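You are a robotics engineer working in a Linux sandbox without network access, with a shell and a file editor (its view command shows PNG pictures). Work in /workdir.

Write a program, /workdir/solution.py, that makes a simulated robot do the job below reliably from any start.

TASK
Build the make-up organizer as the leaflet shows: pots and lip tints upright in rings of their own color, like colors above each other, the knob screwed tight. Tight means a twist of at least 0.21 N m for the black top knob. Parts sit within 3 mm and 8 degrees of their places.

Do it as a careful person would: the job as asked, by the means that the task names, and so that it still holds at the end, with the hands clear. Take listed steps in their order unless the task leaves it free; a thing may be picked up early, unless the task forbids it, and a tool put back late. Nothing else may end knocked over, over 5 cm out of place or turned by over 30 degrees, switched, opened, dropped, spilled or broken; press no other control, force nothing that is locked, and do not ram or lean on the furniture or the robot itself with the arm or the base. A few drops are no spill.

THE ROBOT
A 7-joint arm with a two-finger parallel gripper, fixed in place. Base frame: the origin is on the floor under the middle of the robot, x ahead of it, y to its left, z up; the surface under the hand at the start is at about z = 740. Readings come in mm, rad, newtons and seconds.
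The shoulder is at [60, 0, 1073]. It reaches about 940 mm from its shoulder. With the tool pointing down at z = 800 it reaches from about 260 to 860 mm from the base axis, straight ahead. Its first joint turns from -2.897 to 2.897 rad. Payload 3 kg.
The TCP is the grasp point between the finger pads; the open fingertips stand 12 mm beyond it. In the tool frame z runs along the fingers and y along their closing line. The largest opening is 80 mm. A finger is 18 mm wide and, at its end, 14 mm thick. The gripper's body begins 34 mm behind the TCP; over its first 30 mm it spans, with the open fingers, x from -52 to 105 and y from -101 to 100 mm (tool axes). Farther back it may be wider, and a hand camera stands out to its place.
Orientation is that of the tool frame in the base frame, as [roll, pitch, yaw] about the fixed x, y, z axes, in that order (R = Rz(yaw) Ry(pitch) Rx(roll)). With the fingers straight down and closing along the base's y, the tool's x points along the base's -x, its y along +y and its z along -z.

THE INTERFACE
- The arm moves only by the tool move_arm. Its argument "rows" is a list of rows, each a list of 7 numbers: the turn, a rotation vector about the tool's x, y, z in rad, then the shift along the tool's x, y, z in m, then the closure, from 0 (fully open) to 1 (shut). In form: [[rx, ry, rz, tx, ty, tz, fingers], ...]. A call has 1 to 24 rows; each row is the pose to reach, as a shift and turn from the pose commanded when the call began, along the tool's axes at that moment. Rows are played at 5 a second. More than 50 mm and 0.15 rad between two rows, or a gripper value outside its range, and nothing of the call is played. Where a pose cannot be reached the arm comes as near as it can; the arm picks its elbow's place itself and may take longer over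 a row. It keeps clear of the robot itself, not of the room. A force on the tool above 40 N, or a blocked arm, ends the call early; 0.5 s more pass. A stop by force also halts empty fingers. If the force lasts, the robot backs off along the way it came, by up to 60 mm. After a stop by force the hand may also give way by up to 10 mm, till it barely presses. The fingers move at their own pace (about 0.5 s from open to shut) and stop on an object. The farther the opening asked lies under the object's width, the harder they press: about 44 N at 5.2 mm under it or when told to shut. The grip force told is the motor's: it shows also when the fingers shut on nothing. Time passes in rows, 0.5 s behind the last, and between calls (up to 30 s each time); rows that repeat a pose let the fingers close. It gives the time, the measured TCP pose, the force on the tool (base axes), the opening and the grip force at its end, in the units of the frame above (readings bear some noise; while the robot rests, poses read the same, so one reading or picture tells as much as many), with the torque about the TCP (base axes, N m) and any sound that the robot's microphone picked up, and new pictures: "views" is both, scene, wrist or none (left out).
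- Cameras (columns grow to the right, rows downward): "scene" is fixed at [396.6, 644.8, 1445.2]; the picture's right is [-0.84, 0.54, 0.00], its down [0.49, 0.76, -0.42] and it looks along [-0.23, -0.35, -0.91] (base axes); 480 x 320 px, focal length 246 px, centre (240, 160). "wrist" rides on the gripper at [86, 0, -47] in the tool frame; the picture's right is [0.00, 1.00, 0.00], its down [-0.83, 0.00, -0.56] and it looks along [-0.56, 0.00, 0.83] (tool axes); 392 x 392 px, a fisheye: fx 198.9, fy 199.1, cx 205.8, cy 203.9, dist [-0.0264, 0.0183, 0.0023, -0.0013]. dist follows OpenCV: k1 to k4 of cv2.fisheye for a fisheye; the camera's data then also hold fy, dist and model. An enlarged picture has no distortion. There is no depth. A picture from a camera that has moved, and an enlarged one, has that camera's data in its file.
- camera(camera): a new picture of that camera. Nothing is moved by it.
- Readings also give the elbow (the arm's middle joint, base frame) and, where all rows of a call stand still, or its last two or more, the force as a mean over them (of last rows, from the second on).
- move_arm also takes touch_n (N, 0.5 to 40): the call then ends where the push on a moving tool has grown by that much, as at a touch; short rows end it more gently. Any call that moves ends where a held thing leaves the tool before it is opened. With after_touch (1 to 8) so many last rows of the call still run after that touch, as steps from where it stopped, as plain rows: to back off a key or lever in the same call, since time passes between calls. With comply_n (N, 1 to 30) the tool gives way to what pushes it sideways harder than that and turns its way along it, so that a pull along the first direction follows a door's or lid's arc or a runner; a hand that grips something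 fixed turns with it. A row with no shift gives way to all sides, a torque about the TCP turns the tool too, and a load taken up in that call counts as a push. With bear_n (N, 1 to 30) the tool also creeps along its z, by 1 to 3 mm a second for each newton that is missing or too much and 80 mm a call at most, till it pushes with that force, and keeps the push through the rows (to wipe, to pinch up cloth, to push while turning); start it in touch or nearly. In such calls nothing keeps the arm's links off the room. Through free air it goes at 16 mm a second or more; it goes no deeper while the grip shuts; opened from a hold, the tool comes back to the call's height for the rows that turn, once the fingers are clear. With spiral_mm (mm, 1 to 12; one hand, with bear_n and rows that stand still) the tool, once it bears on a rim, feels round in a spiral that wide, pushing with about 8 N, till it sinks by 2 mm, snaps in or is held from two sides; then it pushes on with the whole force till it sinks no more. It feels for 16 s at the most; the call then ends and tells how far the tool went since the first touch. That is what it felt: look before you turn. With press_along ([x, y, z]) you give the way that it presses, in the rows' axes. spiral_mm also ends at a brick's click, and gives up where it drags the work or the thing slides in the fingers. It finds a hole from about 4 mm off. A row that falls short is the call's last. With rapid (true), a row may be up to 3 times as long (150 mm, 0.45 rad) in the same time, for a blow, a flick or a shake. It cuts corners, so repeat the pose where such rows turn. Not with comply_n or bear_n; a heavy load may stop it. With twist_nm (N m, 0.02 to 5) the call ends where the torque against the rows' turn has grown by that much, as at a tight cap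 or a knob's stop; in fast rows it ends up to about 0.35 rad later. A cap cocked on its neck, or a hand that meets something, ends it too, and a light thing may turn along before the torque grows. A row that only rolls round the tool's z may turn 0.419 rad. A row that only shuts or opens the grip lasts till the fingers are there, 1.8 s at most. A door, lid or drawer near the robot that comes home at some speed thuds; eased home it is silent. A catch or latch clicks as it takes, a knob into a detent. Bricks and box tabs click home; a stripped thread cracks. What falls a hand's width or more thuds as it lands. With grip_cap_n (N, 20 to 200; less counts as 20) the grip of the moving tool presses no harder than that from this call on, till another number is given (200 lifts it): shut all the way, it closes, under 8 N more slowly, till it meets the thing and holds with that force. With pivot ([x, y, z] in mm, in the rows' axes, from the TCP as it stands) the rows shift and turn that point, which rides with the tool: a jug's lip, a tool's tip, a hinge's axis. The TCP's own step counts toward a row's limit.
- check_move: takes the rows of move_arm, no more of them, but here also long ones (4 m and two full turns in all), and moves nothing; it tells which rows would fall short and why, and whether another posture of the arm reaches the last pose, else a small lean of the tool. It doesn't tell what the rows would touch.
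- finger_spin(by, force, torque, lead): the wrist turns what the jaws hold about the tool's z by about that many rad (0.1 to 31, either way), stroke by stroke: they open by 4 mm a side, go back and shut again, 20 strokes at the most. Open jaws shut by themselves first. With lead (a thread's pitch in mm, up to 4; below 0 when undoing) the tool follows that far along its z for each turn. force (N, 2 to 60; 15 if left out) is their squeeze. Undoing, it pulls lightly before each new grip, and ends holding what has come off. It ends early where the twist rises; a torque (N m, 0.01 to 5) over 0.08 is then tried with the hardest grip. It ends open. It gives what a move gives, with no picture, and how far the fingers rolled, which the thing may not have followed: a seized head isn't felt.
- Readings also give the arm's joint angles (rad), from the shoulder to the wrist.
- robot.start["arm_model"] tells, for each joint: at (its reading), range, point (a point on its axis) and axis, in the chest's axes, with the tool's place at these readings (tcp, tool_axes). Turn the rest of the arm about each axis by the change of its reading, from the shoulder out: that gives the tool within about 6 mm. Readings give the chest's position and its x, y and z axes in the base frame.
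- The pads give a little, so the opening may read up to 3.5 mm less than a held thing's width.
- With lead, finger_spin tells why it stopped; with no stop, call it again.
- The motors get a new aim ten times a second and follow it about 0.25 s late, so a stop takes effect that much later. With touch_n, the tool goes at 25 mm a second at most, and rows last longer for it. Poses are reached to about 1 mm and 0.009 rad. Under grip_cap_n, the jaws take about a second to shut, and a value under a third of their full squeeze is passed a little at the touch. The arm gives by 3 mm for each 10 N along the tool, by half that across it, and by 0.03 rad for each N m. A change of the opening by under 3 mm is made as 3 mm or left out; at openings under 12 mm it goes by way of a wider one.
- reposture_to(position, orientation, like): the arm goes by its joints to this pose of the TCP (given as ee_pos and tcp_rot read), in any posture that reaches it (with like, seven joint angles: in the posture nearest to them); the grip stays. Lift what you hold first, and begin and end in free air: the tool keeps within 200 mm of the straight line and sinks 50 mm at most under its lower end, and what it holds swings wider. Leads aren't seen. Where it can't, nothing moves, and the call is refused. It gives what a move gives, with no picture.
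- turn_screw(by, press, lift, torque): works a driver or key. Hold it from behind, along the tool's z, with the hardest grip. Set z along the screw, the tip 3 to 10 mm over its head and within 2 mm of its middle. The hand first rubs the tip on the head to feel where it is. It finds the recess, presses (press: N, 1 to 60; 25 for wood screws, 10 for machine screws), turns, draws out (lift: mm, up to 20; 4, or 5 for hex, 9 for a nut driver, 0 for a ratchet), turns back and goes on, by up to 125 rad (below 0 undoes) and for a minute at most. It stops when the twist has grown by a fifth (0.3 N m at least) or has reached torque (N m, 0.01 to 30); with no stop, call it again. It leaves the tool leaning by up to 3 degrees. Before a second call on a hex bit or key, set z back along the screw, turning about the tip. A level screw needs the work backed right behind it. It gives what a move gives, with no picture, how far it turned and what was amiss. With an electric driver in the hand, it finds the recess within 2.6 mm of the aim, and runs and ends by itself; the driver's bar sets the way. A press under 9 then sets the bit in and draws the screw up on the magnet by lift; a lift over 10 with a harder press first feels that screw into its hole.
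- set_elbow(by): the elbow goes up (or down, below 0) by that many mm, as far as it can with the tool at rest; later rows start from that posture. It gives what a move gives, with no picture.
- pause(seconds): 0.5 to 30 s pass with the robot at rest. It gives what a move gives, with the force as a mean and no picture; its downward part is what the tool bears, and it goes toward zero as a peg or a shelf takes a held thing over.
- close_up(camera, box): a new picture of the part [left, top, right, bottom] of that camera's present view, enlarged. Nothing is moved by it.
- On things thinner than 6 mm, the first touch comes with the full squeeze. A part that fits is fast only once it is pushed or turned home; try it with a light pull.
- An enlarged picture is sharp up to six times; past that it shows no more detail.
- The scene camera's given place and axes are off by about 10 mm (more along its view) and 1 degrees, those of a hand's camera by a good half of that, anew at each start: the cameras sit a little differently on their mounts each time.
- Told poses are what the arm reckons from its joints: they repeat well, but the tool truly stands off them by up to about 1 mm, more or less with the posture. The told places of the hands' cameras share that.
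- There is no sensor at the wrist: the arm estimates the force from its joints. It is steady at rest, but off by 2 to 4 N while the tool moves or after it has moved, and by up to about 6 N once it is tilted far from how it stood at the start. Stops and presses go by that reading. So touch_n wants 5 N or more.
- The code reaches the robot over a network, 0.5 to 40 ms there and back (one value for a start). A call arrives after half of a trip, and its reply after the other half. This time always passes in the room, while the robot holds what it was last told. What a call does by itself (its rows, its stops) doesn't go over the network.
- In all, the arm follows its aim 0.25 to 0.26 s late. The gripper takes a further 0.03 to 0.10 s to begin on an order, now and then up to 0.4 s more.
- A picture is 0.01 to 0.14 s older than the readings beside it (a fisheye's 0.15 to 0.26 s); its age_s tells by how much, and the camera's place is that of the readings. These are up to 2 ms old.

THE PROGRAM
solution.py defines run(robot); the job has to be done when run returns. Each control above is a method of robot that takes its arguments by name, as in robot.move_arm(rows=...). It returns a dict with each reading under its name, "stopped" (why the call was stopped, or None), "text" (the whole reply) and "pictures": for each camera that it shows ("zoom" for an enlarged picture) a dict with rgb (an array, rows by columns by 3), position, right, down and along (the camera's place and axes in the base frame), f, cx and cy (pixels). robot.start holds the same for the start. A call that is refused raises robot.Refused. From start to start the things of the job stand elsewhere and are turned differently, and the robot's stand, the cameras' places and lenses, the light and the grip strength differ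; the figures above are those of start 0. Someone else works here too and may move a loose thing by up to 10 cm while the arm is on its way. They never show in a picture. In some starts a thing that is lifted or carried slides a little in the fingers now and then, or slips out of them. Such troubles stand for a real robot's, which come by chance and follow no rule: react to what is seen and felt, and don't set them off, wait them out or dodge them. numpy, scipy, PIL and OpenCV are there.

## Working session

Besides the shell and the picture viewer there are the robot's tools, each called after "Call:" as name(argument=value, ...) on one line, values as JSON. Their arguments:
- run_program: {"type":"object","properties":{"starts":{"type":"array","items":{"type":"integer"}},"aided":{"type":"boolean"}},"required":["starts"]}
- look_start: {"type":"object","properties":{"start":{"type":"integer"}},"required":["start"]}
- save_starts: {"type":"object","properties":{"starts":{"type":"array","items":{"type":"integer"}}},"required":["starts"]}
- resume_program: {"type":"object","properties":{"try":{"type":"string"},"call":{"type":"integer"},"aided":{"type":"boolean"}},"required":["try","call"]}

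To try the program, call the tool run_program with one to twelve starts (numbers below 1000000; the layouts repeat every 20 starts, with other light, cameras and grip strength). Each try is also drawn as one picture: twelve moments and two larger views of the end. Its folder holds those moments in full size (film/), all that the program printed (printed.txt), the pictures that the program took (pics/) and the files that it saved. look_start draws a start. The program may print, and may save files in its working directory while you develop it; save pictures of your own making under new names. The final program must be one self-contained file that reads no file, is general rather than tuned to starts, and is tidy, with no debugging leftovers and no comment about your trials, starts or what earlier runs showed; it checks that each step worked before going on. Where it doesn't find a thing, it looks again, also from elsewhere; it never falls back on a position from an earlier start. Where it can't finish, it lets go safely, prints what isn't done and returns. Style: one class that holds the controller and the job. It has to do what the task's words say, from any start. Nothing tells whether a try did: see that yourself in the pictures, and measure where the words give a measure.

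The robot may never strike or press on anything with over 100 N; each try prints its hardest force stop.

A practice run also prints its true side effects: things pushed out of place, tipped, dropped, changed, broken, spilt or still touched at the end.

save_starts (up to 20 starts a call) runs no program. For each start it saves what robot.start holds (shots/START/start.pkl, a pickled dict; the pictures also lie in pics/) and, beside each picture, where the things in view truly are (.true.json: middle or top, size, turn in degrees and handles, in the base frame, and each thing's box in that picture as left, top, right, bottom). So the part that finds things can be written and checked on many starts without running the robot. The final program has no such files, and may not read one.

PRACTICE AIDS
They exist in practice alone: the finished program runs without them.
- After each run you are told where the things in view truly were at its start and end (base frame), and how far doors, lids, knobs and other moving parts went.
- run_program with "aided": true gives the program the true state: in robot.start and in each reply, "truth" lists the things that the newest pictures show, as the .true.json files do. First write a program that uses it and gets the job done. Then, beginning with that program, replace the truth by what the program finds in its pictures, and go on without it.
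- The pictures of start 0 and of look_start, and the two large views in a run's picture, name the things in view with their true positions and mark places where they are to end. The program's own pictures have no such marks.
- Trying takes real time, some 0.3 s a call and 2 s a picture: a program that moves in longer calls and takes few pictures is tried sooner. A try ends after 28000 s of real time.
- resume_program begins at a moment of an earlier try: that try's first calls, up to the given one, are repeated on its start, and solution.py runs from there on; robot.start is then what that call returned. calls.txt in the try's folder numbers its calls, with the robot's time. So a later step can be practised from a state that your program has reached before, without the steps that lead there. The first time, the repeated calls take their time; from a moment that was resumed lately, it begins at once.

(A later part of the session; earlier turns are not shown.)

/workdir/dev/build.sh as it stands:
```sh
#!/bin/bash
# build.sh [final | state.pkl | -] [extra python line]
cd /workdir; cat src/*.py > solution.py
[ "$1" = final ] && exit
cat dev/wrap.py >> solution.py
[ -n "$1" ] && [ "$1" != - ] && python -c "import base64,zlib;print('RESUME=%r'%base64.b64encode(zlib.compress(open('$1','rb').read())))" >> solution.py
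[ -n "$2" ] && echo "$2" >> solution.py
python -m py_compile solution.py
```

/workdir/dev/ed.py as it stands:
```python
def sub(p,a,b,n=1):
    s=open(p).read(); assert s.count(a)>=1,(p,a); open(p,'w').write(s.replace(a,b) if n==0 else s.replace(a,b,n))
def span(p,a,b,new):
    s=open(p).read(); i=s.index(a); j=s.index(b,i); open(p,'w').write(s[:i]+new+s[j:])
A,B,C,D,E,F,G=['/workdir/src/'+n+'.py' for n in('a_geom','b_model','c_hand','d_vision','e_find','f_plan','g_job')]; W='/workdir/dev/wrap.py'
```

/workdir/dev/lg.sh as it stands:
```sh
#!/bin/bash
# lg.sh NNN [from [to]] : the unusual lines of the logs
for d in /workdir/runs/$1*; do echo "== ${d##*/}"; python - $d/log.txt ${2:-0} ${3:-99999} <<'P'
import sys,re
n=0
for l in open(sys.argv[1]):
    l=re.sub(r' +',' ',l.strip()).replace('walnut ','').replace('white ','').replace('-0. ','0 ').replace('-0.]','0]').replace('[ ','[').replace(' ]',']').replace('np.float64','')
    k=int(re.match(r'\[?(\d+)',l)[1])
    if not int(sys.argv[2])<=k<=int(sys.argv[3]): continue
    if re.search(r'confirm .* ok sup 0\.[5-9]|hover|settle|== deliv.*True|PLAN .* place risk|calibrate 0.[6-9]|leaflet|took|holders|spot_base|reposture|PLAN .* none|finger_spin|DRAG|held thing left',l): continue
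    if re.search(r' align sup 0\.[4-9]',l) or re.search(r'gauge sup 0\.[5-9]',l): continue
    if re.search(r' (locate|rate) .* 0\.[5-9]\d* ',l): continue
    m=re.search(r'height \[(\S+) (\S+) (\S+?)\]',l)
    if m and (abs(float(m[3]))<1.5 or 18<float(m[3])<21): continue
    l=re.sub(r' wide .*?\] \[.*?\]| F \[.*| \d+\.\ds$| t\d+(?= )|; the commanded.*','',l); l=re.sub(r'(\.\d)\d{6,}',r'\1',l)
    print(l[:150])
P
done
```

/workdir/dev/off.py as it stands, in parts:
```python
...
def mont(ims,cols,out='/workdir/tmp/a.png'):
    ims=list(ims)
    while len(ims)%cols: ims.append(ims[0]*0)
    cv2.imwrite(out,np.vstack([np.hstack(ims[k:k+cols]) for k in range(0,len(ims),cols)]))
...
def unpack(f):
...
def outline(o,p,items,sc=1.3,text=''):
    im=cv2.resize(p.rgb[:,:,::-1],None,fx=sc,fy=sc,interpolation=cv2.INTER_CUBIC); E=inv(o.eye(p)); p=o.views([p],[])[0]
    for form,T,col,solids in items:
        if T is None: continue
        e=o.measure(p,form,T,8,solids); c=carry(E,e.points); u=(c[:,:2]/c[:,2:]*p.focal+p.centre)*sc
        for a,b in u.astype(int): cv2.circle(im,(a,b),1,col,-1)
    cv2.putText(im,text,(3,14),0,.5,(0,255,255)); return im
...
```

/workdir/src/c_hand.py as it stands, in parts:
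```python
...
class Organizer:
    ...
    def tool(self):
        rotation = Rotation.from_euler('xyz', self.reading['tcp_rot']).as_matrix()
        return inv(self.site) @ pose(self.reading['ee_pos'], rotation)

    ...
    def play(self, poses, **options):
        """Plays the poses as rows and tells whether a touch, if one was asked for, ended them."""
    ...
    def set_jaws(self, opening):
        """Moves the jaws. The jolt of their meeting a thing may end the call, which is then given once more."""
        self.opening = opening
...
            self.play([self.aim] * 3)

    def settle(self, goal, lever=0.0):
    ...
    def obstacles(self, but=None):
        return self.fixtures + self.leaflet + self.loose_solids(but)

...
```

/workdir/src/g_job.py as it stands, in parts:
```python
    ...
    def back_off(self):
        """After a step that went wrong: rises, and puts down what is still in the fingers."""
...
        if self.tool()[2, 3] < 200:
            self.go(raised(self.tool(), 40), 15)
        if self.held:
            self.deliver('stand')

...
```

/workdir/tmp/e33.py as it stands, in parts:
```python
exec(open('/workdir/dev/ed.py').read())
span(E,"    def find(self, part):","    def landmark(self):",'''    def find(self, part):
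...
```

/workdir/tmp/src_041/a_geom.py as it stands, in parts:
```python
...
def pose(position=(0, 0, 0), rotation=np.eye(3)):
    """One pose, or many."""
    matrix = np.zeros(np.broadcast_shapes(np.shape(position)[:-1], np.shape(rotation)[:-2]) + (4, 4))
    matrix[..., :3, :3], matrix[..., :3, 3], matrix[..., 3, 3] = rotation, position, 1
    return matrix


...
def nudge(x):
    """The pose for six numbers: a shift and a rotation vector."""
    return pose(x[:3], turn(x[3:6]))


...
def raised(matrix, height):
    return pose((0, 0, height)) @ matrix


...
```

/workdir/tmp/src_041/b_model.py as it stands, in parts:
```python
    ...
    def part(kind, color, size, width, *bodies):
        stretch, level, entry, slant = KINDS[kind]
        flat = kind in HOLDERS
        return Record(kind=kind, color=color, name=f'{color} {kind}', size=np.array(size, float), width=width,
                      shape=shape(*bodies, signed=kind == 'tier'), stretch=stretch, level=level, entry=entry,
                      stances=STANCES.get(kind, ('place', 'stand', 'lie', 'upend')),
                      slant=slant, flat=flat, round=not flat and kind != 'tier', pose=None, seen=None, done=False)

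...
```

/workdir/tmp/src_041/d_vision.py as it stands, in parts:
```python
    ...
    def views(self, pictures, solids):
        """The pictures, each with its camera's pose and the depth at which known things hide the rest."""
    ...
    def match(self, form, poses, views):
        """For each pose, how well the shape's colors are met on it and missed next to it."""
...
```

Call:
resume_program(try="041_start205", call=551, aided=true)

```text
start 205: the program ran to its end; ended at 1182 s after 2 calls; force stops 1, the hardest at 40 N; side effects: mo lip orange is still touched; picture: runs/043_start205/film.png
truly, at the start (base frame, mm): long side rail middle [297.0, 651.0, 767.0], turned 45.0 degrees; white divider middle [187.0, 541.0, 775.0], turned 45.0 degrees; long side rail middle [322.0, 626.0, 767.0], turned 45.0 degrees; white divider middle [212.0, 516.0, 775.0], turned 45.0 degrees; long side rail middle [346.0, 601.0, 767.0], turned 45.0 degrees; white divider middle [237.0, 491.0, 775.0], turned 45.0 degrees; long side rail middle [371.0, 576.0, 767.0], turned 45.0 degrees; white divider middle [262.0, 467.0, 775.0], turned 45.0 degrees; red blush pot middle [580.0, 156.0, 756.0], turned 178.0 degrees; pink blush pot middle [369.0, 231.0, 756.0], turned -146.0 degrees; orange blush pot middle [535.0, 209.0, 768.0], turned -121.0 degrees; purple blush pot middle [502.0, 297.0, 768.0], turned -45.0 degrees; round upper tier middle [644.0, 346.0, 763.0], turned -62.0 degrees; brass collar middle [501.0, 593.0, 750.0], turned -48.0 degrees; red lip tint middle [445.0, 206.0, 787.0], turned 131.0 degrees; pink lip tint middle [385.0, 279.0, 787.0], turned -45.0 degrees
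truly, at the end (base frame, mm): long side rail middle [371.0, 370.0, 781.0], turned 135.0 degrees; white divider middle [398.0, 458.0, 789.0], turned -45.0 degrees; long side rail middle [485.0, 370.0, 781.0], turned 45.0 degrees; white divider middle [458.0, 397.0, 789.0], turned -45.0 degrees; long side rail middle [485.0, 485.0, 781.0], turned -45.0 degrees; white divider middle [397.0, 398.0, 789.0], turned 45.0 degrees; long side rail middle [371.0, 485.0, 781.0], turned 45.0 degrees; white divider middle [458.0, 458.0, 789.0], turned 45.0 degrees; red blush pot middle [427.0, 369.0, 782.0], turned -167.0 degrees; pink blush pot middle [487.0, 428.0, 782.0], turned -26.0 degrees; orange blush pot middle [428.0, 487.0, 782.0], turned -62.0 degrees; purple blush pot middle [369.0, 427.0, 782.0], turned 134.0 degrees; round upper tier middle [428.0, 428.0, 829.0], turned -45.0 degrees; red lip tint middle [428.0, 383.0, 857.0], turned 149.0 degrees; pink lip tint middle [474.0, 428.0, 857.0], turned 14.0 degrees; orange lip tint middle [452.0, 270.0, 787.0], turned -149.0 degrees
{'t': 1181.0, 'ee_pos': [453.5, 270.1, 796.9], 'tcp_rot': [-3.14, 0.0, -0.257], 'wrist_force': [-1.4, -1.0, 3.1], 'torque': [-0.08, -0.15, -0.04], 'opening': 18.5, 'finger_force': 34.3, 'stopped': 'stopped in row 1: the force on the tool passed its limit at 40 N (the readings are from after the stop); the commanded pose is now the measured one'}
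[('orange lip tint', [452.0, 270.0, 787.0], 0)]
{'t': 1182.2, 'ee_pos': [453.4, 270.1, 796.9], 'tcp_rot': [-3.14, 0.0, -0.257], 'wrist_force': [-0.9, -0.9, 1.3], 'torque': [-0.09, -0.18, -0.05], 'opening': 18.5, 'finger_force': 34.2, 'stopped': None}
[('orange lip tint', [452.0, 270.0, 787.0], 0)]
```

```bash
cd /workdir && python - <<'E'
exec(open('/workdir/dev/ed.py').read())
sub(C,"""        self.opening = opening
        self.play([self.aim] * 3)
""","""        \"\"\"Moves the jaws. The jolt of their meeting a thing may end the call, which is then given once more.\"\"\"
        self.opening = opening
        if self.play([self.aim] * 3, touch_n=40):
            self.play([self.aim] * 3)
""")
sub(G,"""        if self.tool()[2, 3] < 200:
            self.go(raised(self.tool(), 40), 15)
""","""        if not self.held and self.reading['opening'] > self.opening + 3:
            self.set_jaws(min(self.reading['opening'] + 7, 80))
        if self.tool()[2, 3] < 200:
            self.go(raised(self.tool(), 40), 15)
""")
E
cat > solution.py <<'E'
def show(r):
    print({k: r[k] for k in ('t','ee_pos','wrist_force','opening','finger_force','stopped') if k in r})
def run(robot):
    r = robot.move_arm(rows=[[0,0,0,0,0,0,1]]*3, views='none', touch_n=40); show(r)
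    r = robot.move_arm(rows=[[0,0,0,0,0,0,1]]*3, views='none'); show(r)
    r = robot.move_arm(rows=[[0,0,0,0,0,0,0]]*3, views='none', touch_n=40); show(r)
    r = robot.move_arm(rows=[[0,0,0,0,0,0,0.6]]*3, views='none', touch_n=40); show(r)
    r = robot.move_arm(rows=[[0,0,0,0,0,0,0]]*3, views='none'); show(r)
    r = robot.move_arm(rows=[[0,0,0,0,0,0,0.6]]*3, views='none'); show(r)
E
```

```text
(no output)
```

Call:
resume_program(try="041_start205", call=551, aided=true)

```text
start 205: the program ran to its end; ended at 1188 s after 6 calls; force stops 1, the hardest at 40 N; side effects: none; picture: runs/044_start205/film.png
truly, at the start (base frame, mm): long side rail middle [297.0, 651.0, 767.0], turned 45.0 degrees; white divider middle [187.0, 541.0, 775.0], turned 45.0 degrees; long side rail middle [322.0, 626.0, 767.0], turned 45.0 degrees; white divider middle [212.0, 516.0, 775.0], turned 45.0 degrees; long side rail middle [346.0, 601.0, 767.0], turned 45.0 degrees; white divider middle [237.0, 491.0, 775.0], turned 45.0 degrees; long side rail middle [371.0, 576.0, 767.0], turned 45.0 degrees; white divider middle [262.0, 467.0, 775.0], turned 45.0 degrees; red blush pot middle [580.0, 156.0, 756.0], turned 178.0 degrees; pink blush pot middle [369.0, 231.0, 756.0], turned -146.0 degrees; orange blush pot middle [535.0, 209.0, 768.0], turned -121.0 degrees; purple blush pot middle [502.0, 297.0, 768.0], turned -45.0 degrees; round upper tier middle [644.0, 346.0, 763.0], turned -62.0 degrees; brass collar middle [501.0, 593.0, 750.0], turned -48.0 degrees; red lip tint middle [445.0, 206.0, 787.0], turned 131.0 degrees; pink lip tint middle [385.0, 279.0, 787.0], turned -45.0 degrees
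truly, at the end (base frame, mm): long side rail middle [371.0, 370.0, 781.0], turned 135.0 degrees; white divider middle [398.0, 458.0, 789.0], turned -45.0 degrees; long side rail middle [485.0, 370.0, 781.0], turned 45.0 degrees; white divider middle [458.0, 397.0, 789.0], turned -45.0 degrees; long side rail middle [485.0, 485.0, 781.0], turned -45.0 degrees; white divider middle [397.0, 398.0, 789.0], turned 45.0 degrees; long side rail middle [371.0, 485.0, 781.0], turned 45.0 degrees; white divider middle [458.0, 458.0, 789.0], turned 45.0 degrees; red blush pot middle [427.0, 369.0, 782.0], turned -167.0 degrees; pink blush pot middle [487.0, 428.0, 782.0], turned -26.0 degrees; orange blush pot middle [428.0, 487.0, 782.0], turned -62.0 degrees; purple blush pot middle [369.0, 427.0, 782.0], turned 134.0 degrees; round upper tier middle [428.0, 428.0, 829.0], turned -45.0 degrees; red lip tint middle [428.0, 383.0, 857.0], turned 149.0 degrees; pink lip tint middle [474.0, 428.0, 857.0], turned 14.0 degrees; orange lip tint middle [452.0, 270.0, 787.0], turned -149.0 degrees
{'t': 1181.0, 'ee_pos': [453.5, 270.1, 796.9], 'wrist_force': [-1.4, -1.0, 3.1], 'opening': 18.5, 'finger_force': 34.3, 'stopped': 'stopped in row 1: the force on the tool passed its limit at 40 N (the readings are from after the stop); the commanded pose is now the measured one'}
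{'t': 1182.2, 'ee_pos': [453.4, 270.1, 796.9], 'wrist_force': [-0.9, -1.0, 1.4], 'opening': 18.5, 'finger_force': 33.3, 'stopped': None}
{'t': 1183.7, 'ee_pos': [453.4, 270.1, 796.9], 'wrist_force': [-0.8, -0.8, 1.4], 'opening': 79.4, 'finger_force': 0.1, 'stopped': None}
{'t': 1185.2, 'ee_pos': [453.4, 270.1, 796.9], 'wrist_force': [-0.9, -0.9, 1.4], 'opening': 31.8, 'finger_force': 0.0, 'stopped': None}
{'t': 1186.7, 'ee_pos': [453.4, 270.1, 796.9], 'wrist_force': [-0.8, -0.9, 1.4], 'opening': 79.8, 'finger_force': 0.0, 'stopped': None}
{'t': 1188.2, 'ee_pos': [453.4, 270.1, 796.9], 'wrist_force': [-0.9, -0.9, 1.4], 'opening': 32.2, 'finger_force': 0.0, 'stopped': None}
```

```bash
cd /workdir && dev/build.sh - "TROUBLES=12; WALL=20000; LIMIT=1900"
```

```text
(no output)
```

Call:
run_program(starts=[226,227,228,229,230,231], aided=true)

```text
start 226: the program ran to its end; ended at 1079 s after 519 calls; force stops 0; side effects: none; picture: runs/045_start226/film.png
truly, at the start (base frame, mm): long side rail middle [226.0, 651.0, 767.0], turned 45.0 degrees; white divider middle [117.0, 541.0, 775.0], turned 45.0 degrees; long side rail middle [251.0, 626.0, 767.0], turned 45.0 degrees; white divider middle [141.0, 516.0, 775.0], turned 45.0 degrees; long side rail middle [276.0, 601.0, 767.0], turned 45.0 degrees; white divider middle [166.0, 491.0, 775.0], turned 45.0 degrees; long side rail middle [300.0, 576.0, 767.0], turned 45.0 degrees; white divider middle [191.0, 467.0, 775.0], turned 45.0 degrees; red blush pot middle [512.0, 174.0, 762.0], turned -153.0 degrees; pink blush pot middle [376.0, 242.0, 768.0], turned -45.0 degrees; orange blush pot middle [428.0, 116.0, 762.0], turned 80.0 degrees; purple blush pot middle [442.0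, 286.0, 768.0], turned 46.0 degrees; round upper tier middle [549.0, 352.0, 763.0], turned 45.0 degrees; brass collar middle [408.0, 583.0, 759.0], turned 66.0 degrees; red lip tint middle [244.0, 350.0, 787.0], turned -45.0 degrees; pink lip tint middle [286.0, 243.0, 775.0], turned -165.0 degrees
truly, at the end (base frame, mm): long side rail middle [300.0, 369.0, 781.0], turned -45.0 degrees; white divider middle [327.0, 457.0, 789.0], turned -45.0 degrees; long side rail middle [415.0, 371.0, 781.0], turned 45.0 degrees; white divider middle [326.0, 397.0, 789.0], turned -135.0 degrees; long side rail middle [415.0, 485.0, 781.0], turned -45.0 degrees; white divider middle [388.0, 397.0, 789.0], turned -45.0 degrees; long side rail middle [300.0, 485.0, 781.0], turned 45.0 degrees; red blush pot middle [357.0, 367.0, 782.0], turned -20.0 degrees; pink blush pot middle [417.0, 428.0, 782.0], turned -75.0 degrees; orange blush pot middle [358.0, 487.0, 782.0], turned 117.0 degrees; purple blush pot middle [298.0, 428.0, 782.0], turned -59.0 degrees; round upper tier middle [357.0, 427.0, 829.0], turned -45.0 degrees; red lip tint middle [358.0, 383.0, 857.0], turned -95.0 degrees; pink lip tint middle [402.0, 428.0, 857.0], turned -169.0 degrees; orange lip tint middle [357.0, 473.0, 857.0], turned 123.0 degrees; purple lip tint middle [312.0, 427.0, 857.0], turned 131.0 degrees
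The organizer is built.
calls 519 sim 1079s wall 1900s in calls 1494s; missed 1 slid 0 fail 0

start 227: the program ran to its end; ended at 1829 s after 921 calls; force stops 0; side effects: none; picture: runs/045_start227/film.png
truly, at the start (base frame, mm): long side rail middle [297.0, 792.0, 767.0], turned 45.0 degrees; white divider middle [187.0, 682.0, 775.0], turned 45.0 degrees; long side rail middle [322.0, 767.0, 767.0], turned 45.0 degrees; white divider middle [212.0, 658.0, 775.0], turned 45.0 degrees; long side rail middle [346.0, 743.0, 767.0], turned 45.0 degrees; white divider middle [237.0, 633.0, 775.0], turned 45.0 degrees; long side rail middle [371.0, 718.0, 767.0], turned 45.0 degrees; white divider middle [262.0, 608.0, 775.0], turned 45.0 degrees; red blush pot middle [646.0, 347.0, 756.0], turned -51.0 degrees; pink blush pot middle [460.0, 358.0, 768.0], turned 49.0 degrees; orange blush pot middle [455.0, 264.0, 760.0], turned -49.0 degrees; purple blush pot middle [525.0, 441.0, 768.0], turned 176.0 degrees; round upper tier middle [620.0, 493.0, 763.0], turned 45.0 degrees; red lip tint middle [412.0, 327.0, 775.0], turned 95.0 degrees; pink lip tint middle [447.0, 412.0, 787.0], turned -33.0 degrees; orange lip tint middle [219.0, 525.0, 775.0], turned -175.0 degrees
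truly, at the end (base frame, mm): long side rail middle [485.0, 626.0, 781.0], turned 135.0 degrees; white divider middle [398.0, 600.0, 789.0], turned 135.0 degrees; long side rail middle [370.0, 511.0, 781.0], turned 135.0 degrees; white divider middle [459.0, 538.0, 789.0], turned -45.0 degrees; long side rail middle [484.0, 511.0, 781.0], turned 45.0 degrees; white divider middle [458.0, 600.0, 789.0], turned 45.0 degrees; long side rail middle [370.0, 626.0, 781.0], turned 45.0 degrees; white divider middle [397.0, 539.0, 789.0], turned 45.0 degrees; red blush pot middle [428.0, 510.0, 782.0], turned -53.0 degrees; pink blush pot middle [487.0, 569.0, 782.0], turned 169.0 degrees; orange blush pot middle [428.0, 629.0, 782.0], turned -133.0 degrees; purple blush pot middle [368.0, 569.0, 782.0], turned -5.0 degrees; round upper tier middle [427.0, 569.0, 829.0], turned -45.0 degrees; brass collar middle [427.0, 568.0, 847.0], turned 157.0 degrees; red lip tint middle [428.0, 524.0, 857.0], turned 125.0 degrees; pink lip tint middle [472.0, 569.0, 857.0], turned -18.0 degrees
Trying again: the walnut rail slipped out of the fingers.
Trying again: the walnut rail slipped out of the fingers.
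Trying again: the walnut rail slipped out of the fingers.
Trying again: the white divider slipped out of the fingers.
Trying again: the white divider slipped out of the fingers.
Trying again: a move was cut short: out of reach.
Trying again: a move was cut short: out of reach.
Trying again: the red pot slipped out of the fingers.
Trying again: the tier slipped out of the fingers.
The organizer is built.
calls 921 sim 1829s wall 2694s in calls 2171s; missed 0 slid 3 fail 0

start 228: the program ran to its end; ended at 1269 s after 621 calls; force stops 0; side effects: none; picture: runs/045_start228/film.png
truly, at the start (base frame, mm): long side rail middle [226.0, 721.0, 767.0], turned 45.0 degrees; white divider middle [117.0, 612.0, 775.0], turned 45.0 degrees; long side rail middle [251.0, 697.0, 767.0], turned 45.0 degrees; white divider middle [141.0, 587.0, 775.0], turned 45.0 degrees; long side rail middle [276.0, 672.0, 767.0], turned 45.0 degrees; white divider middle [166.0, 562.0, 775.0], turned 45.0 degrees; long side rail middle [300.0, 647.0, 767.0], turned 45.0 degrees; white divider middle [191.0, 537.0, 775.0], turned 45.0 degrees; red blush pot middle [563.0, 269.0, 756.0], turned 174.0 degrees; pink blush pot middle [376.0, 313.0, 768.0], turned -45.0 degrees; orange blush pot middle [469.0, 194.0, 756.0], turned 12.0 degrees; purple blush pot middle [431.0, 368.0, 768.0], turned -45.0 degrees; round upper tier middle [549.0, 422.0, 763.0], turned 45.0 degrees; brass collar middle [445.0, 609.0, 759.0], turned -148.0 degrees; red lip tint middle [293.0, 315.0, 775.0], turned 162.0 degrees; pink lip tint middle [351.0, 262.0, 775.0], turned -114.0 degrees
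truly, at the end (base frame, mm): long side rail middle [299.0, 556.0, 781.0], turned 45.0 degrees; white divider middle [327.0, 529.0, 789.0], turned -45.0 degrees; long side rail middle [300.0, 441.0, 781.0], turned -45.0 degrees; white divider middle [387.0, 529.0, 789.0], turned 45.0 degrees; long side rail middle [415.0, 556.0, 781.0], turned -45.0 degrees; white divider middle [387.0, 469.0, 789.0], turned 135.0 degrees; long side rail middle [415.0, 442.0, 781.0], turned 45.0 degrees; white divider middle [327.0, 469.0, 789.0], turned 45.0 degrees; pink blush pot middle [416.0, 499.0, 782.0], turned -61.0 degrees; orange blush pot middle [357.0, 557.0, 782.0], turned 27.0 degrees; purple blush pot middle [297.0, 499.0, 782.0], turned 150.0 degrees; round upper tier middle [357.0, 499.0, 829.0], turned -45.0 degrees; brass collar middle [357.0, 499.0, 847.0], turned -145.0 degrees; red lip tint middle [357.0, 454.0, 857.0], turned -178.0 degrees; pink lip tint middle [402.0, 499.0, 857.0], turned -99.0 degrees; orange lip tint middle [357.0, 544.0, 857.0], turned -98.0 degrees
Trying again: the walnut rail slipped out of the fingers.
The organizer is built.
calls 621 sim 1269s wall 2172s in calls 1740s; missed 1 slid 3 fail 0

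start 229: the program ran to its end; ended at 1708 s after 841 calls; force stops 0; side effects: none; picture: runs/045_start229/film.png
truly, at the start (base frame, mm): long side rail middle [297.0, 651.0, 767.0], turned 45.0 degrees; white divider middle [187.0, 541.0, 775.0], turned 45.0 degrees; long side rail middle [322.0, 626.0, 767.0], turned 45.0 degrees; white divider middle [212.0, 516.0, 775.0], turned 45.0 degrees; long side rail middle [346.0, 601.0, 767.0], turned 45.0 degrees; white divider middle [237.0, 491.0, 775.0], turned 45.0 degrees; long side rail middle [371.0, 576.0, 767.0], turned 45.0 degrees; white divider middle [262.0, 467.0, 775.0], turned 45.0 degrees; red blush pot middle [678.0, 260.0, 756.0], turned -53.0 degrees; pink blush pot middle [447.0, 242.0, 768.0], turned -45.0 degrees; orange blush pot middle [540.0, 181.0, 768.0], turned -78.0 degrees; purple blush pot middle [502.0, 308.0, 768.0], turned 122.0 degrees; round upper tier middle [620.0, 351.0, 763.0], turned 45.0 degrees; brass collar middle [496.0, 570.0, 759.0], turned 133.0 degrees; red lip tint middle [235.0, 371.0, 775.0], turned 79.0 degrees; pink lip tint middle [408.0, 202.0, 775.0], turned -26.0 degrees
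truly, at the end (base frame, mm): long side rail middle [486.0, 371.0, 781.0], turned -135.0 degrees; white divider middle [398.0, 459.0, 789.0], turned 135.0 degrees; long side rail middle [371.0, 371.0, 781.0], turned -45.0 degrees; white divider middle [459.0, 459.0, 789.0], turned -135.0 degrees; long side rail middle [486.0, 485.0, 781.0], turned -45.0 degrees; white divider middle [459.0, 398.0, 789.0], turned 135.0 degrees; long side rail middle [372.0, 485.0, 781.0], turned 45.0 degrees; white divider middle [398.0, 398.0, 789.0], turned 45.0 degrees; red blush pot middle [429.0, 368.0, 782.0], turned 65.0 degrees; pink blush pot middle [487.0, 429.0, 782.0], turned -61.0 degrees; orange blush pot middle [429.0, 488.0, 782.0], turned -92.0 degrees; purple blush pot middle [369.0, 429.0, 782.0], turned 46.0 degrees; round upper tier middle [429.0, 428.0, 829.0], turned -45.0 degrees; brass collar middle [428.0, 429.0, 847.0], turned 128.0 degrees; red lip tint middle [428.0, 382.0, 857.0], turned 107.0 degrees; pink lip tint middle [474.0, 428.0, 857.0], turned 19.0 degrees
Trying again: the white divider slipped out of the fingers.
Trying again: the white divider slipped out of the fingers.
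Trying again: the white divider slipped out of the fingers.
Trying again: the orange pot slipped out of the fingers.
Trying again: the orange pot is not where it was.
The organizer is built.
calls 841 sim 1708s wall 2694s in calls 2173s; missed 0 slid 5 fail 2

start 230: the program ran to its end; ended at 1393 s after 660 calls; force stops 0; side effects: none; picture: runs/045_start230/film.png
truly, at the start (base frame, mm): long side rail middle [368.0, 721.0, 767.0], turned 45.0 degrees; white divider middle [258.0, 612.0, 775.0], turned 45.0 degrees; long side rail middle [392.0, 697.0, 767.0], turned 45.0 degrees; white divider middle [283.0, 587.0, 775.0], turned 45.0 degrees; long side rail middle [417.0, 672.0, 767.0], turned 45.0 degrees; white divider middle [307.0, 562.0, 775.0], turned 45.0 degrees; long side rail middle [442.0, 647.0, 767.0], turned 45.0 degrees; white divider middle [332.0, 537.0, 775.0], turned 45.0 degrees; red blush pot middle [735.0, 314.0, 756.0], turned -96.0 degrees; pink blush pot middle [518.0, 313.0, 768.0], turned -45.0 degrees; orange blush pot middle [520.0, 200.0, 760.0], turned 132.0 degrees; purple blush pot middle [460.0, 287.0, 756.0], turned -133.0 degrees; round upper tier middle [691.0, 422.0, 763.0], turned 45.0 degrees; brass collar middle [549.0, 695.0, 750.0], turned -45.0 degrees; red lip tint middle [300.0, 438.0, 775.0], turned -11.0 degrees; pink lip tint middle [345.0, 410.0, 775.0], turned 77.0 degrees
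truly, at the end (base frame, mm): long side rail middle [556.0, 556.0, 781.0], turned 135.0 degrees; white divider middle [468.0, 528.0, 789.0], turned -45.0 degrees; long side rail middle [441.0, 440.0, 781.0], turned 135.0 degrees; white divider middle [529.0, 468.0, 789.0], turned 135.0 degrees; long side rail middle [556.0, 441.0, 781.0], turned 45.0 degrees; white divider middle [469.0, 469.0, 789.0], turned 45.0 degrees; long side rail middle [441.0, 555.0, 781.0], turned 45.0 degrees; white divider middle [529.0, 529.0, 789.0], turned 45.0 degrees; red blush pot middle [498.0, 438.0, 782.0], turned -126.0 degrees; pink blush pot middle [558.0, 499.0, 782.0], turned 60.0 degrees; orange blush pot middle [498.0, 558.0, 782.0], turned 114.0 degrees; purple blush pot middle [439.0, 499.0, 782.0], turned 77.0 degrees; round upper tier middle [499.0, 499.0, 829.0], turned -45.0 degrees; brass collar middle [498.0, 499.0, 847.0], turned 137.0 degrees; red lip tint middle [499.0, 454.0, 857.0], turned -10.0 degrees; pink lip tint middle [545.0, 499.0, 857.0], turned 122.0 degrees
Trying again: the brass collar cannot be gripped.
The organizer is built.
calls 660 sim 1393s wall 2240s in calls 1777s; missed 0 slid 0 fail 0

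start 231: the program ran to its end; ended at 1398 s after 637 calls; force stops 0; side effects: none; picture: runs/045_start231/film.png
truly, at the start (base frame, mm): long side rail middle [297.0, 580.0, 767.0], turned 45.0 degrees; white divider middle [187.0, 470.0, 775.0], turned 45.0 degrees; long side rail middle [322.0, 555.0, 767.0], turned 45.0 degrees; white divider middle [212.0, 446.0, 775.0], turned 45.0 degrees; long side rail middle [346.0, 530.0, 767.0], turned 45.0 degrees; white divider middle [237.0, 421.0, 775.0], turned 45.0 degrees; long side rail middle [371.0, 506.0, 767.0], turned 45.0 degrees; white divider middle [262.0, 396.0, 775.0], turned 45.0 degrees; red blush pot middle [591.0, 112.0, 762.0], turned 129.0 degrees; pink blush pot middle [396.0, 133.0, 756.0], turned -3.0 degrees; orange blush pot middle [477.0, 28.0, 760.0], turned 136.0 degrees; purple blush pot middle [502.0, 226.0, 768.0], turned -45.0 degrees; round upper tier middle [635.0, 266.0, 763.0], turned -90.0 degrees; brass collar middle [502.0, 527.0, 750.0], turned 135.0 degrees; red lip tint middle [332.0, 215.0, 775.0], turned 24.0 degrees; pink lip tint middle [385.0, 209.0, 787.0], turned -45.0 degrees
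truly, at the end (base frame, mm): long side rail middle [370.0, 300.0, 781.0], turned 135.0 degrees; white divider middle [398.0, 388.0, 789.0], turned 135.0 degrees; long side rail middle [484.0, 299.0, 781.0], turned 45.0 degrees; white divider middle [458.0, 387.0, 789.0], turned 45.0 degrees; long side rail middle [485.0, 415.0, 781.0], turned -45.0 degrees; white divider middle [397.0, 326.0, 789.0], turned -135.0 degrees; long side rail middle [370.0, 414.0, 781.0], turned 45.0 degrees; white divider middle [457.0, 328.0, 789.0], turned -44.0 degrees; red blush pot middle [428.0, 298.0, 782.0], turned -96.0 degrees; pink blush pot middle [487.0, 357.0, 782.0], turned 26.0 degrees; orange blush pot middle [428.0, 417.0, 782.0], turned 100.0 degrees; purple blush pot middle [368.0, 358.0, 782.0], turned -105.0 degrees; round upper tier middle [428.0, 357.0, 829.0], turned -46.0 degrees; brass collar middle [428.0, 357.0, 847.0], turned -56.0 degrees; red lip tint middle [428.0, 312.0, 857.0], turned 24.0 degrees; pink lip tint middle [474.0, 357.0, 857.0], turned -46.0 degrees
Trying again: the orange pot is not where it was.
The organizer is built.
calls 637 sim 1398s wall 2270s in calls 1793s; missed 1 slid 3 fail 1
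```

```bash
cd /workdir; dev/lg.sh 045 | grep -v -E "deliv.*(stand|lie)|PLAN .* (stand|lie) risk|track_base" | head -70 | cut -c1-140
```

```text
== 045_start226
29 feel_height True 751.3 752.9
135 height [-0.3 -0.1 27.2]
136 height [-0.6 -0.1 26.5]
137 insert MISSED
165 height [0.2 0.8 25.9]
265 height [1. 1. 16.7]
== 045_start227
30 feel_height True 750.6 752.8
124 !! TROUBLE RuntimeError('the rail slipped out of the fingers')
209 !! TROUBLE RuntimeError('the rail slipped out of the fingers')
255 !! TROUBLE RuntimeError('the rail slipped out of the fingers')
348 gauge SLID sup 0.74 d [2.1 -0.1 -2.8] [-2. 40. 1.] TRUE[-0.5 0.5 3.5] tilt 0/3
354 height [0. 0.7 3.4]
355 height [0.1 0.7 3.4]
387 !! TROUBLE RuntimeError('the divider slipped out of the fingers')
430 gauge SLID sup 0.00 d [-1. 0 -1.6] [-10. 24. 5.] TRUE[-0.1 0.2 0.9] tilt 180/2
431 !! TROUBLE RuntimeError('the divider slipped out of the fingers')
468 !! TROUBLE RuntimeError('a move was cut short: out of reach')
538 !! TROUBLE RuntimeError('the red pot slipped out of the fingers')
626 height [0.6 -0.1 1.6]
666 gauge SLID sup 0.64 d [0.5 -0.7 3.7] [0 380. 0] TRUE[-3.9 0.6 -1.] tilt 10/10
710 !! TROUBLE RuntimeError('the tier slipped out of the fingers')
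776 height [0. 0.3 25.5]
== 045_start228
29 feel_height True 750.9 752.4
95 PLAN black knob upend risk 8.7 w30 at [-0.4 0. 6.7] lean -0.12 head -15
119 == delivered black knob upend False [42.6 -451.2 0] ax[0. 0 -1.] yaw22.2
134 gauge sup 0.26 d [0.3 0.3 0.3] [0. 0. 0.]
181 !! TROUBLE RuntimeError('the rail slipped out of the fingers')
225 gauge SLID sup 0.57 d [0.3 0.1 3.1] [1. 55. 1.] TRUE[0.8 1. 1.] tilt 4/3
251 height [0 1.1 25.7]
252 height [-0.2 1.2 25.4]
253 insert MISSED
255 gauge SLID sup 0.46 d [0.5 0 4.2] [1. 85. 0] TRUE[1.4 -0.2 0.6] tilt 5/5
360 height [-0.3 0.6 4.]
361 height [0.7 0.6 2.]
376 gauge SLID sup 0.66 d [0. 0 4.8] [0. -32. -1.] TRUE[0.4 0.1 0.7] tilt 2/2
== 045_start229
29 feel_height True 749.9 751.6
142 gauge SLID sup 0.74 d [-2.2 0. 1.6] [-1. -2. 0.] TRUE[1.2 0.1 -0.5] tilt 0/0
148 height [-0.5 0.8 4.7]
267 !! TROUBLE RuntimeError('the divider slipped out of the fingers')
308 gauge SLID sup 0.81 d [-0.6 0. 3.8] [-2. 122. 1.] TRUE[1. -0.9 -2.8] tilt 0/7
334 !! TROUBLE RuntimeError('the divider slipped out of the fingers')
378 !! TROUBLE RuntimeError('the divider slipped out of the fingers')
472 gauge SLID sup 0.57 d [0.7 0 1.5] [1. 40. 0] TRUE[-0.5 -0.2 0.1] tilt 3/2
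525 !! TROUBLE RuntimeError('the orange pot slipped out of the fingers')
560 confirm orange pot FAIL sup 0.04 match -0.22 d [1.6 1.6 0.] -2
560 !! TROUBLE RuntimeError('the orange pot is not where it was')
657 gauge SLID sup 0.08 d [-0.5 0.1 4.4] [0 -3. 0] TRUE[0.7 -0.4 40.] tilt 0/0
697 gauge SLID sup 0.21 d [-6.6 -0.3 -2.3] [-2. -1116. -1.] TRUE[0.9 2.3 25.8] tilt 14/64
705 height [-0.5 -2.1 -2.9]
708 confirm red tint FAIL sup 0.19 match 0.02 d [-2.4 -1.5 0] 0
731 == delivered red tint place False [-30.6 -6.8 93.4] ax[-0.19 -0.98 0] yaw-10.7
841 rate black knob 0.45 [0.9 -0.1 113.2] ax[0 0.03 1.] yaw0.6
== 045_start230
29 feel_height True 750.8 751.9
97 plan_drag None None
97 !! TROUBLE RuntimeError('the brass collar cannot be gripped')
503 height [0.5 0.2 4.5]
504 height [0.4 0. 4.4]
[505 move_arm] stopped in row 2: it sank and bears again, or is held from two sides
== 045_start231
28 feel_height True 750.6 752.2
93 locate brass collar 0.46 [172.7 68.1 -1.2] ax[1. 0.02 0.] yaw90.9
177 height [0.1 0.4 28.2]
178 height [0 0.3 28.]
179 insert MISSED
220 gauge SLID sup 0.65 d [0.4 -0.3 -3.1] [-2. -33. 6.] TRUE[-0.1 0.8 4.1] tilt 0/2
```

```bash
cd /workdir; f(){ awk -v a=$2 -v b=$3 '{k=$1; gsub(/\[/,"",k)} k+0>=a && k+0<=b' runs/045_start$1/log.txt | sed -E 's/ +/ /g; s/np.float64//g' | cut -c1-190; echo; }; f 227 431 490 | grep -v "PLAN.*none"; f 230 85 150| grep -v "PLAN.*none"; f 229 685 735 | grep -v "PLAN.*none"
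```

```text
 [431 move_arm] stopped in row 5: the held thing left the tool; the commanded pose is now the measured one | None | 
 431 t846 !! TROUBLE RuntimeError('the white divider slipped out of the fingers')
 443 t865 track_base [(0.52), (0.12)] [ 5.5 -1.6 -0.1] ax[ 0. -0. 1.] yaw5.7 -> [-1.1 0.1 -0.1] ax[-0. -0. 1.] yaw0.1
 456 t890 locate white divider 0.79 [-93.4 403.9 11. ] ax[ 0. -0. 1.] yaw3.2 TRUE[ 10.4 5.4 -16. ] tilt 180/0 1.4s
 [458 reposture] [1.531, 0.834, 0.026, 0.977, -0.01, 1.03, -3.166]
 468 t915 !! TROUBLE RuntimeError('a move was cut short: out of reach')
 [471 reposture] [1.871, 1.175, -0.607, 0.436, 0.307, 1.613, 1.618]
 [477 reposture] [1.241, 0.229, -0.028, 1.96, -0.361, 0.876, 1.436]
 485 t944 track_base [(0.42), (0.06)] [ 4.6 10.4 -0.1] ax[-0. -0. 1.] yaw4.0 -> [-1.1 0.1 -0.1] ax[-0. -0. 1.] yaw0.1

 86 t143 leaflet 197 0.05
 86 t143 holders [(0.72, 64.9), (0.68, 65.0), (0.61, 64.8), (0.69, 65.0), (0.67, -90.1), (0.73, -90.2), (0.74, -90.3), (0.67, -90.3)]
 86 t143 locate tier 0.55 [ 81.9 -189.9 11.4] ax[-0. 0. 1.] yaw90.1 14.6s
 97 t189 locate tier 0.54 [ 82.3 -189.8 11. ] ax[-0. 0. 1.] yaw90.0 TRUE[ 1.7 -0.7 -0.7] tilt 0/0 1.4s
 97 t189 locate red pot 0.76 [ 37. -298.1 4.2] ax[0. 0. 1.] yaw-64.1 4.8s
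 97 t189 locate purple pot 0.81 [-177.1 -122.1 4.3] ax[-0. 0. 1.] yaw36.3 6.0s
 97 t189 locate pink pot 0.88 [-118. -145.1 16.3] ax[-0. -0. 1.] yaw135.3 4.7s
 97 t189 locate orange pot 0.69 [-195.6 -226.1 8.3] ax[-1. 0.04 0. ] yaw-92.2 7.3s
 97 t189 locate red tint 0.73 [-183.4 97. 23.3] ax[0. 0. 1.] yaw-10.5 4.3s
 97 t189 locate purple tint 0.69 [-194. -72.6 -2.1] ax[-0.99 -0.1 0. ] yaw-84.4 3.8s
 97 t189 locate pink tint 0.83 [-171.3 46. 23.2] ax[0. 0. 1.] yaw123.9 5.1s
 97 t189 locate orange tint 0.62 [-191.5 186.9 -2.4] ax[-0.97 0.24 0. ] yaw-104.2 23.0s
 97 t189 locate black knob 0.59 [146. -65.9 11. ] ax[-0. 0. 1.] yaw-2.5 21.5s
 97 t189 locate brass collar 0.58 [174. 103.1 -1.1] ax[1. 0.01 0. ] yaw90.8 21.4s
 97 t189 plan_drag None None 3.7s
 97 t189 DRAG brass collar False [174. 103.1 -1.1] ax[1. 0.01 0. ] yaw90.8
 97 t189 !! TROUBLE RuntimeError('the brass collar cannot be gripped')
 109 t237 track_base [(0.66), (0.66)] [-0.1 0. -0.1] ax[-0. 0. 1.] yaw0.0 -> [0. 0. 0.] ax[0. 0. 1.] yaw0.0
 119 t251 locate brass collar 0.69 [173.8 103.2 -1.2] ax[1. 0.01 0. ] yaw90.3 TRUE[ 1. -1.6 0.2] tilt 90/90 1.7s
 130 t270 locate brass collar 0.76 [174.2 103.1 -1.4] ax[1. 0.01 0. ] yaw90.7 TRUE[1.1 1. 0.6] tilt 90/90 1.9s
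 132 t270 PLAN walnut rail place risk 7.4 w5.0000000000000115 at [-41.2 0. 14. ] lean -0.00 head 0 4.4s
 135 t286 confirm walnut rail ok sup 0.81 match 0.21 d [ 0.2 -0.1 0. ] 1
 138 t290 took 4.2 
 141 t295 gauge sup 0.79 d [-0.4 0.2 -0.1] [ 1. -0. 1.] wide 0.83 [-1.1 0.3 0.4] [ 1. -4. 2.] TRUE[-0.6 -1.5 -0.2] tilt 0/0
 141 t295 hover place [ 0. 81. 29.] lean 0.00 head -0
 141 t295 align sup 0.70 [-0.3 0.2 0.1] [ 0. -0. 1.]
 144 t300 settle 3 [0.1 0.5 0.3] [ 5. -2. 3.]
 145 t303 height [ 0.3 -0.2 -0.1] F [-0.3 0.1 0.6] M [ 0.04 -0.02 -0.05]
 148 t306 confirm walnut rail ok sup 0.76 match 0.23 d [ 0.9 0.3 -0. ] 0
 148 t306 == delivered walnut rail place True 
 150 t306 PLAN walnut rail place risk 7.4 w5.00000000000001 at [-41.2 -0. 14. ] lean -0.00 head 0 3.4s

 [686 reposture] [0.513, 0.159, 0.065, 2.025, 0.333, 1.051, -1.955]
 688 t1432 PLAN red tint place risk 5.8 w19 at [0. 0. 9.3] lean 0.00 head 135 5.7s
 691 t1440 confirm red tint ok sup 0.79 match 0.76 d [-0.3 -0.9 0. ] 0
 694 t1445 took 18.9 
 697 t1450 gauge SLID sup 0.21 d [-6.6 -0.3 -2.3] [ -2. -1116. -1.] wide 0.64 [-6.6 -0.3 -2.3] [ -2. -1116. -1.] TRUE[ 0.9 2.3 25.8] tilt 14/64
 701 t1463 gauge sup 0.59 d [ 0.2 -0.4 0.3] [0. 3. 1.] wide 0.56 [-11.8 0.4 3.4] [ -0. -66. -0.] TRUE[ 2.2 -0.3 25.6] tilt 53/1
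 701 t1463 hover place [-31. -33. 105.] lean 1.11 head -110
 701 t1463 align sup 0.61 [-0.5 -1.4 -0.1] [-0. 0. 0.]
 704 t1468 settle 3 [-0.5 0.3 0.2] [-2. 2. 2.]
 705 t1470 height [-0.5 -2.1 -2.9] F [-7.4 -0.9 1.3] M [0.15 0.06 0.26]
 708 t1474 confirm red tint FAIL sup 0.19 match 0.02 d [-2.4 -1.5 -0. ] 0
 720 t1492 track_base [(0.55), (0.54)] [ 0.8 -0.7 77.2] ax[-0. 0. 1.] yaw0.1 -> [0. 0. 0.] ax[0. 0. 1.] yaw0.0
 731 t1507 locate red tint 0.52 [-30.6 -6.8 93.4] ax[-0.19 -0.98 -0. ] yaw-10.7 TRUE[-0.8 -0.6 0.2] tilt 90/90 3.0s
 731 t1507 == delivered red tint place False [-30.6 -6.8 93.4] ax[-0.19 -0.98 -0. ] yaw-10.7
 732 t1507 PLAN red tint stand risk 6.9 w19 at [-25.5 -0. 7.9] lean 0.00 head 79 1.4s
 735 t1521 confirm red tint ok sup 0.78 match 0.19 d [-0.1 0.3 0. ] -3
```

```bash
cd /workdir && grep -E "collar" runs/045_start230/log.txt | sed -E 's/ +/ /g' | cut -c1-150 | head -24; cat dev/off.py; ls runs/045_start229/*gauge.pkl | tail -8 | tr '\n' ' '
```

```text
 97 t189 locate brass collar 0.58 [174. 103.1 -1.1] ax[1. 0.01 0. ] yaw90.8 21.4s
 97 t189 PLAN brass collar stand none 0.1s
 97 t189 PLAN brass collar lie none 0.3s
 97 t189 PLAN brass collar upend none 0.1s
 97 t189 DRAG brass collar False [174. 103.1 -1.1] ax[1. 0.01 0. ] yaw90.8
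 97 t189 !! TROUBLE RuntimeError('the brass collar cannot be gripped')
 119 t251 locate brass collar 0.69 [173.8 103.2 -1.2] ax[1. 0.01 0. ] yaw90.3 TRUE[ 1. -1.6 0.2] tilt 90/90 1.7s
 130 t270 locate brass collar 0.76 [174.2 103.1 -1.4] ax[1. 0.01 0. ] yaw90.7 TRUE[1.1 1. 0.6] tilt 90/90 1.9s
 412 t766 PLAN brass collar stand none 0.1s
 413 t766 PLAN brass collar lie risk 9.6 w22 at [-3.5 0. 6.1] lean 0.50 head -179 1.1s
 417 t778 confirm brass collar ok sup 0.79 match 0.55 d [-0.4 0.1 0. ] -8
 440 t823 locate brass collar 0.84 [-130.2 -224.6 10.4] ax[ 0.87 -0.49 -0. ] yaw60.6 TRUE[1. 1.5 0.2] tilt 90/90 1.6s
 440 t823 == delivered brass collar lie False [-130.2 -224.6 10.4] ax[-0.87 0.49 0. ] yaw60.6
 441 t823 PLAN brass collar stand risk 8.1 w22 at [-3.9 0. 9. ] lean -0.25 head 151 0.8s
 443 t829 confirm brass collar ok sup 0.85 match 0.68 d [-0.1 0.2 0. ] -8
 469 t884 locate brass collar 0.9 [-131.6 -227.1 7.1] ax[0. 0. 1.] yaw-15.3 TRUE[ 1.3 -0.3 -0.2] tilt 180/0 2.0s
 469 t884 == delivered brass collar stand False [-131.6 -227.1 7.1] ax[0. 0. 1.] yaw-15.3
 471 t884 PLAN brass collar place risk 8.7 w22 at [-0. 0. 10.] lean 0.00 head -90 2.0s
 475 t899 confirm brass collar ok sup 0.89 match 0.82 d [ 0. -0.2 0. ] 3
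 487 t919 confirm brass collar ok sup 0.81 match 0.25 d [0.6 0.4 0. ] 5
 487 t919 == delivered brass collar place True 
import pickle,sys,glob,time
sys.path.insert(0,'/workdir')
exec(''.join(open(f).read() for f in sorted(glob.glob('/workdir/src/*.py'))))
np.set_printoptions(precision=2,suppress=True,linewidth=170)
def load(i,calibrated=True):
    S,st,B=pickle.load(open(f'/workdir/data/s{i}.pkl','rb')); o=Organizer(Record(start=st)); P={}
    for p in S:
        if p['box'] is None: continue
        q=o.develop(p); q.tool=p['T']; q.opening=80; q.rgb=p['rgb']; P[p['name']]=q
    o.set_site(B); o.fixtures=BOARD_SOLIDS+BASE_SOLIDS
    if calibrated:
        o.quality=o.calibrate([P[n] for n in('a_0','b_0','c_0','d_0')])
    return o,P,st,B
def draw(o,p,items,solids=(),sc=2,reach=1.5,rgb=None):
    im=cv2.resize((p.rgb if rgb is None else rgb)[:,:,::-1],None,fx=sc,fy=sc,interpolation=cv2.INTER_CUBIC); E=inv(o.eye(p))
    for form,T in items:
        e=o.measure(p,form,T,reach,solids)
        for X,col in((e.points,(0,255,0)),(e.points+e.across*e.miss[:,None],(255,255,0))):
            c=carry(E,X); u=(c[:,:2]/c[:,2:]*p.focal+p.centre)*sc
            for a,b in u.astype(int): cv2.circle(im,(a,b),1 if col[0]==0 else 0,col,-1)
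    return im
def mont(ims,cols,out='/workdir/tmp/a.png'):
    ims=list(ims)
    while len(ims)%cols: ims.append(ims[0]*0)
    cv2.imwrite(out,np.vstack([np.hstack(ims[k:k+cols]) for k in range(0,len(ims),cols)]))
def revive(p):
    rgb=p.rgb.astype(np.float32)/255
    p.lab=cv2.GaussianBlur(cv2.cvtColor(rgb,cv2.COLOR_RGB2Lab),(0,0),0.7); p.hsv=cv2.cvtColor(cv2.GaussianBlur(rgb,(0,0),0.9),cv2.COLOR_RGB2HSV); return p
def blank(site,mount):
    o=Organizer(Record(start=pickle.load(open('/workdir/data/s0.pkl','rb'))[1])); o.set_site(site); o.mount=mount; o.fixtures=BOARD_SOLIDS+BASE_SOLIDS; return o
def part_of(o,name): return [p for p in o.parts if p.name==name][0]
def unpack(f):
    d=pickle.load(open(f,'rb')); st=d['state'] if 'state' in d else d; o=Organizer(Record(start=st['start']))
    for k in('site','mount','aim','opening','fixtures','reading','grip'): setattr(o,k,st[k])
    o.leaflet=st.get('leaflet') or o.fixtures[-22:]; o.base=st.get('base',np.eye(4)); o.fixtures=BOARD_SOLIDS+slid(BASE_SOLIDS,o.base)
    o.board=st['board'] if 'board' in st else old_board(f)
    for p,q in zip(o.parts,st['parts']): vars(p).update(q)
    o.held=o.parts[st['held'][0]] if st['held'] else None
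    for p in d.get('pictures',[]): p.rgb=cv2.imdecode(p.jpg,1); revive(p)
    return o,d.get('pictures'),d
def outline(o,p,items,sc=1.3,text=''):
    im=cv2.resize(p.rgb[:,:,::-1],None,fx=sc,fy=sc,interpolation=cv2.INTER_CUBIC); E=inv(o.eye(p)); p=o.views([p],[])[0]
    for form,T,col,solids in items:
        if T is None: continue
        e=o.measure(p,form,T,8,solids); c=carry(E,e.points); u=(c[:,:2]/c[:,2:]*p.focal+p.centre)*sc
        for a,b in u.astype(int): cv2.circle(im,(a,b),1,col,-1)
    cv2.putText(im,text,(3,14),0,.5,(0,255,255)); return im
_boards={}
def old_board(f):
    import os; r=os.path.dirname(f)
    if r not in _boards:
        _boards[r]=(28,.46); g=glob.glob(r+'/*_survey.pkl')
        if g:
            o,P,d=unpack(g[0]); b=lattice(np.r_[-115:-95:5, 95:120:5], np.arange(-120, 100, 8), [0])
            _boards[r]=np.median(np.vstack([w.hsv[v,u][s] for w in o.views(P[:7],o.fixtures) for v,u,s in [o.pixels(w,b)]]),0)
    return _boards[r]
runs/045_start229/0659_gauge.pkl runs/045_start229/0697_gauge.pkl runs/045_start229/0701_gauge.pkl runs/045_start229/0743_gauge.pkl runs/045_start229/0768_gauge.pkl runs/045_start229/0786_gauge.pkl runs/045_start229/0806_gauge.pkl runs/045_start229/0823_gauge.pkl 
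```

```bash
cd /workdir && cat > tmp/w1.py <<'E'
exec(open('/workdir/dev/off.py').read())
ims=[]
for n in ('0697','0701'):
    o,P,d=unpack(f'runs/045_start229/{n}_gauge.pkl'); part=o.held; tool=o.tool()
    if n=='0697': before=d['before']
    held=inv(before); solids=o.obstacles(); views=o.views(P,solids); res=[]
    for drop in (0,4,8,12,17,22,27):
      for pitch in (-.3,0,.3):
        st=tool@nudge((0,0,0,0,pitch,0))@pose((0,0,drop))@held
        T,s=o.fit(part.shape,st,views,solids,np.array((3,0.4,4,0.005,0.08,0.005)),(4,3,2,1.2,1),tool[:3,:3]); m=o.match(part.shape,T[None],views)[0]
        res.append((s+m/3,s,m,drop,pitch,(inv(tool)@T)[:3,3],(inv(tool)@T)[:3,2],T))
    res.sort(key=lambda r:-r[0])
    for r in res[:3]: print(n,np.round(r[:5],2),r[5],r[6])
    W=d['result'][1]; print('chosen',(inv(tool)@W)[:3,3],o.match(part.shape,W[None],views)[0], held[:3,3])
    ims+= [outline(o,P[0],[(part.shape,res[0][-1],(0,255,0),[]),(part.shape,W,(255,255,0),[])],sc=1)]
mont(ims,2)
E
python tmp/w1.py
```

```text
0697 [ 0.61  0.46  0.46 27.   -0.3 ] [-7.88  1.08 34.36] [ 0.18 -0.01 -0.98]
0697 [ 0.6   0.44  0.47 22.   -0.3 ] [-7.    1.2  33.11] [ 0.22 -0.01 -0.98]
0697 [ 0.59  0.44  0.46 22.    0.  ] [-3.34  0.73 35.2 ] [-0.07 -0.   -1.  ]
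chosen [-6.46 -0.25  7.25] 0.39936935422637015 [ 0.12 -0.    9.55]
0701 [ 0.59  0.54  0.16 22.   -0.3 ] [-4.09 -1.47 32.17] [ 0.2   0.01 -0.98]
0701 [ 0.59  0.54  0.16 27.   -0.3 ] [-4.23 -1.46 32.3 ] [ 0.2   0.01 -0.98]
0701 [ 0.59  0.53  0.16 22.    0.  ] [-4.08 -1.43 32.21] [ 0.2   0.01 -0.98]
chosen [-6.3  -0.67  7.56] 0.024619856517081894 [ 0.12 -0.    9.55]
```

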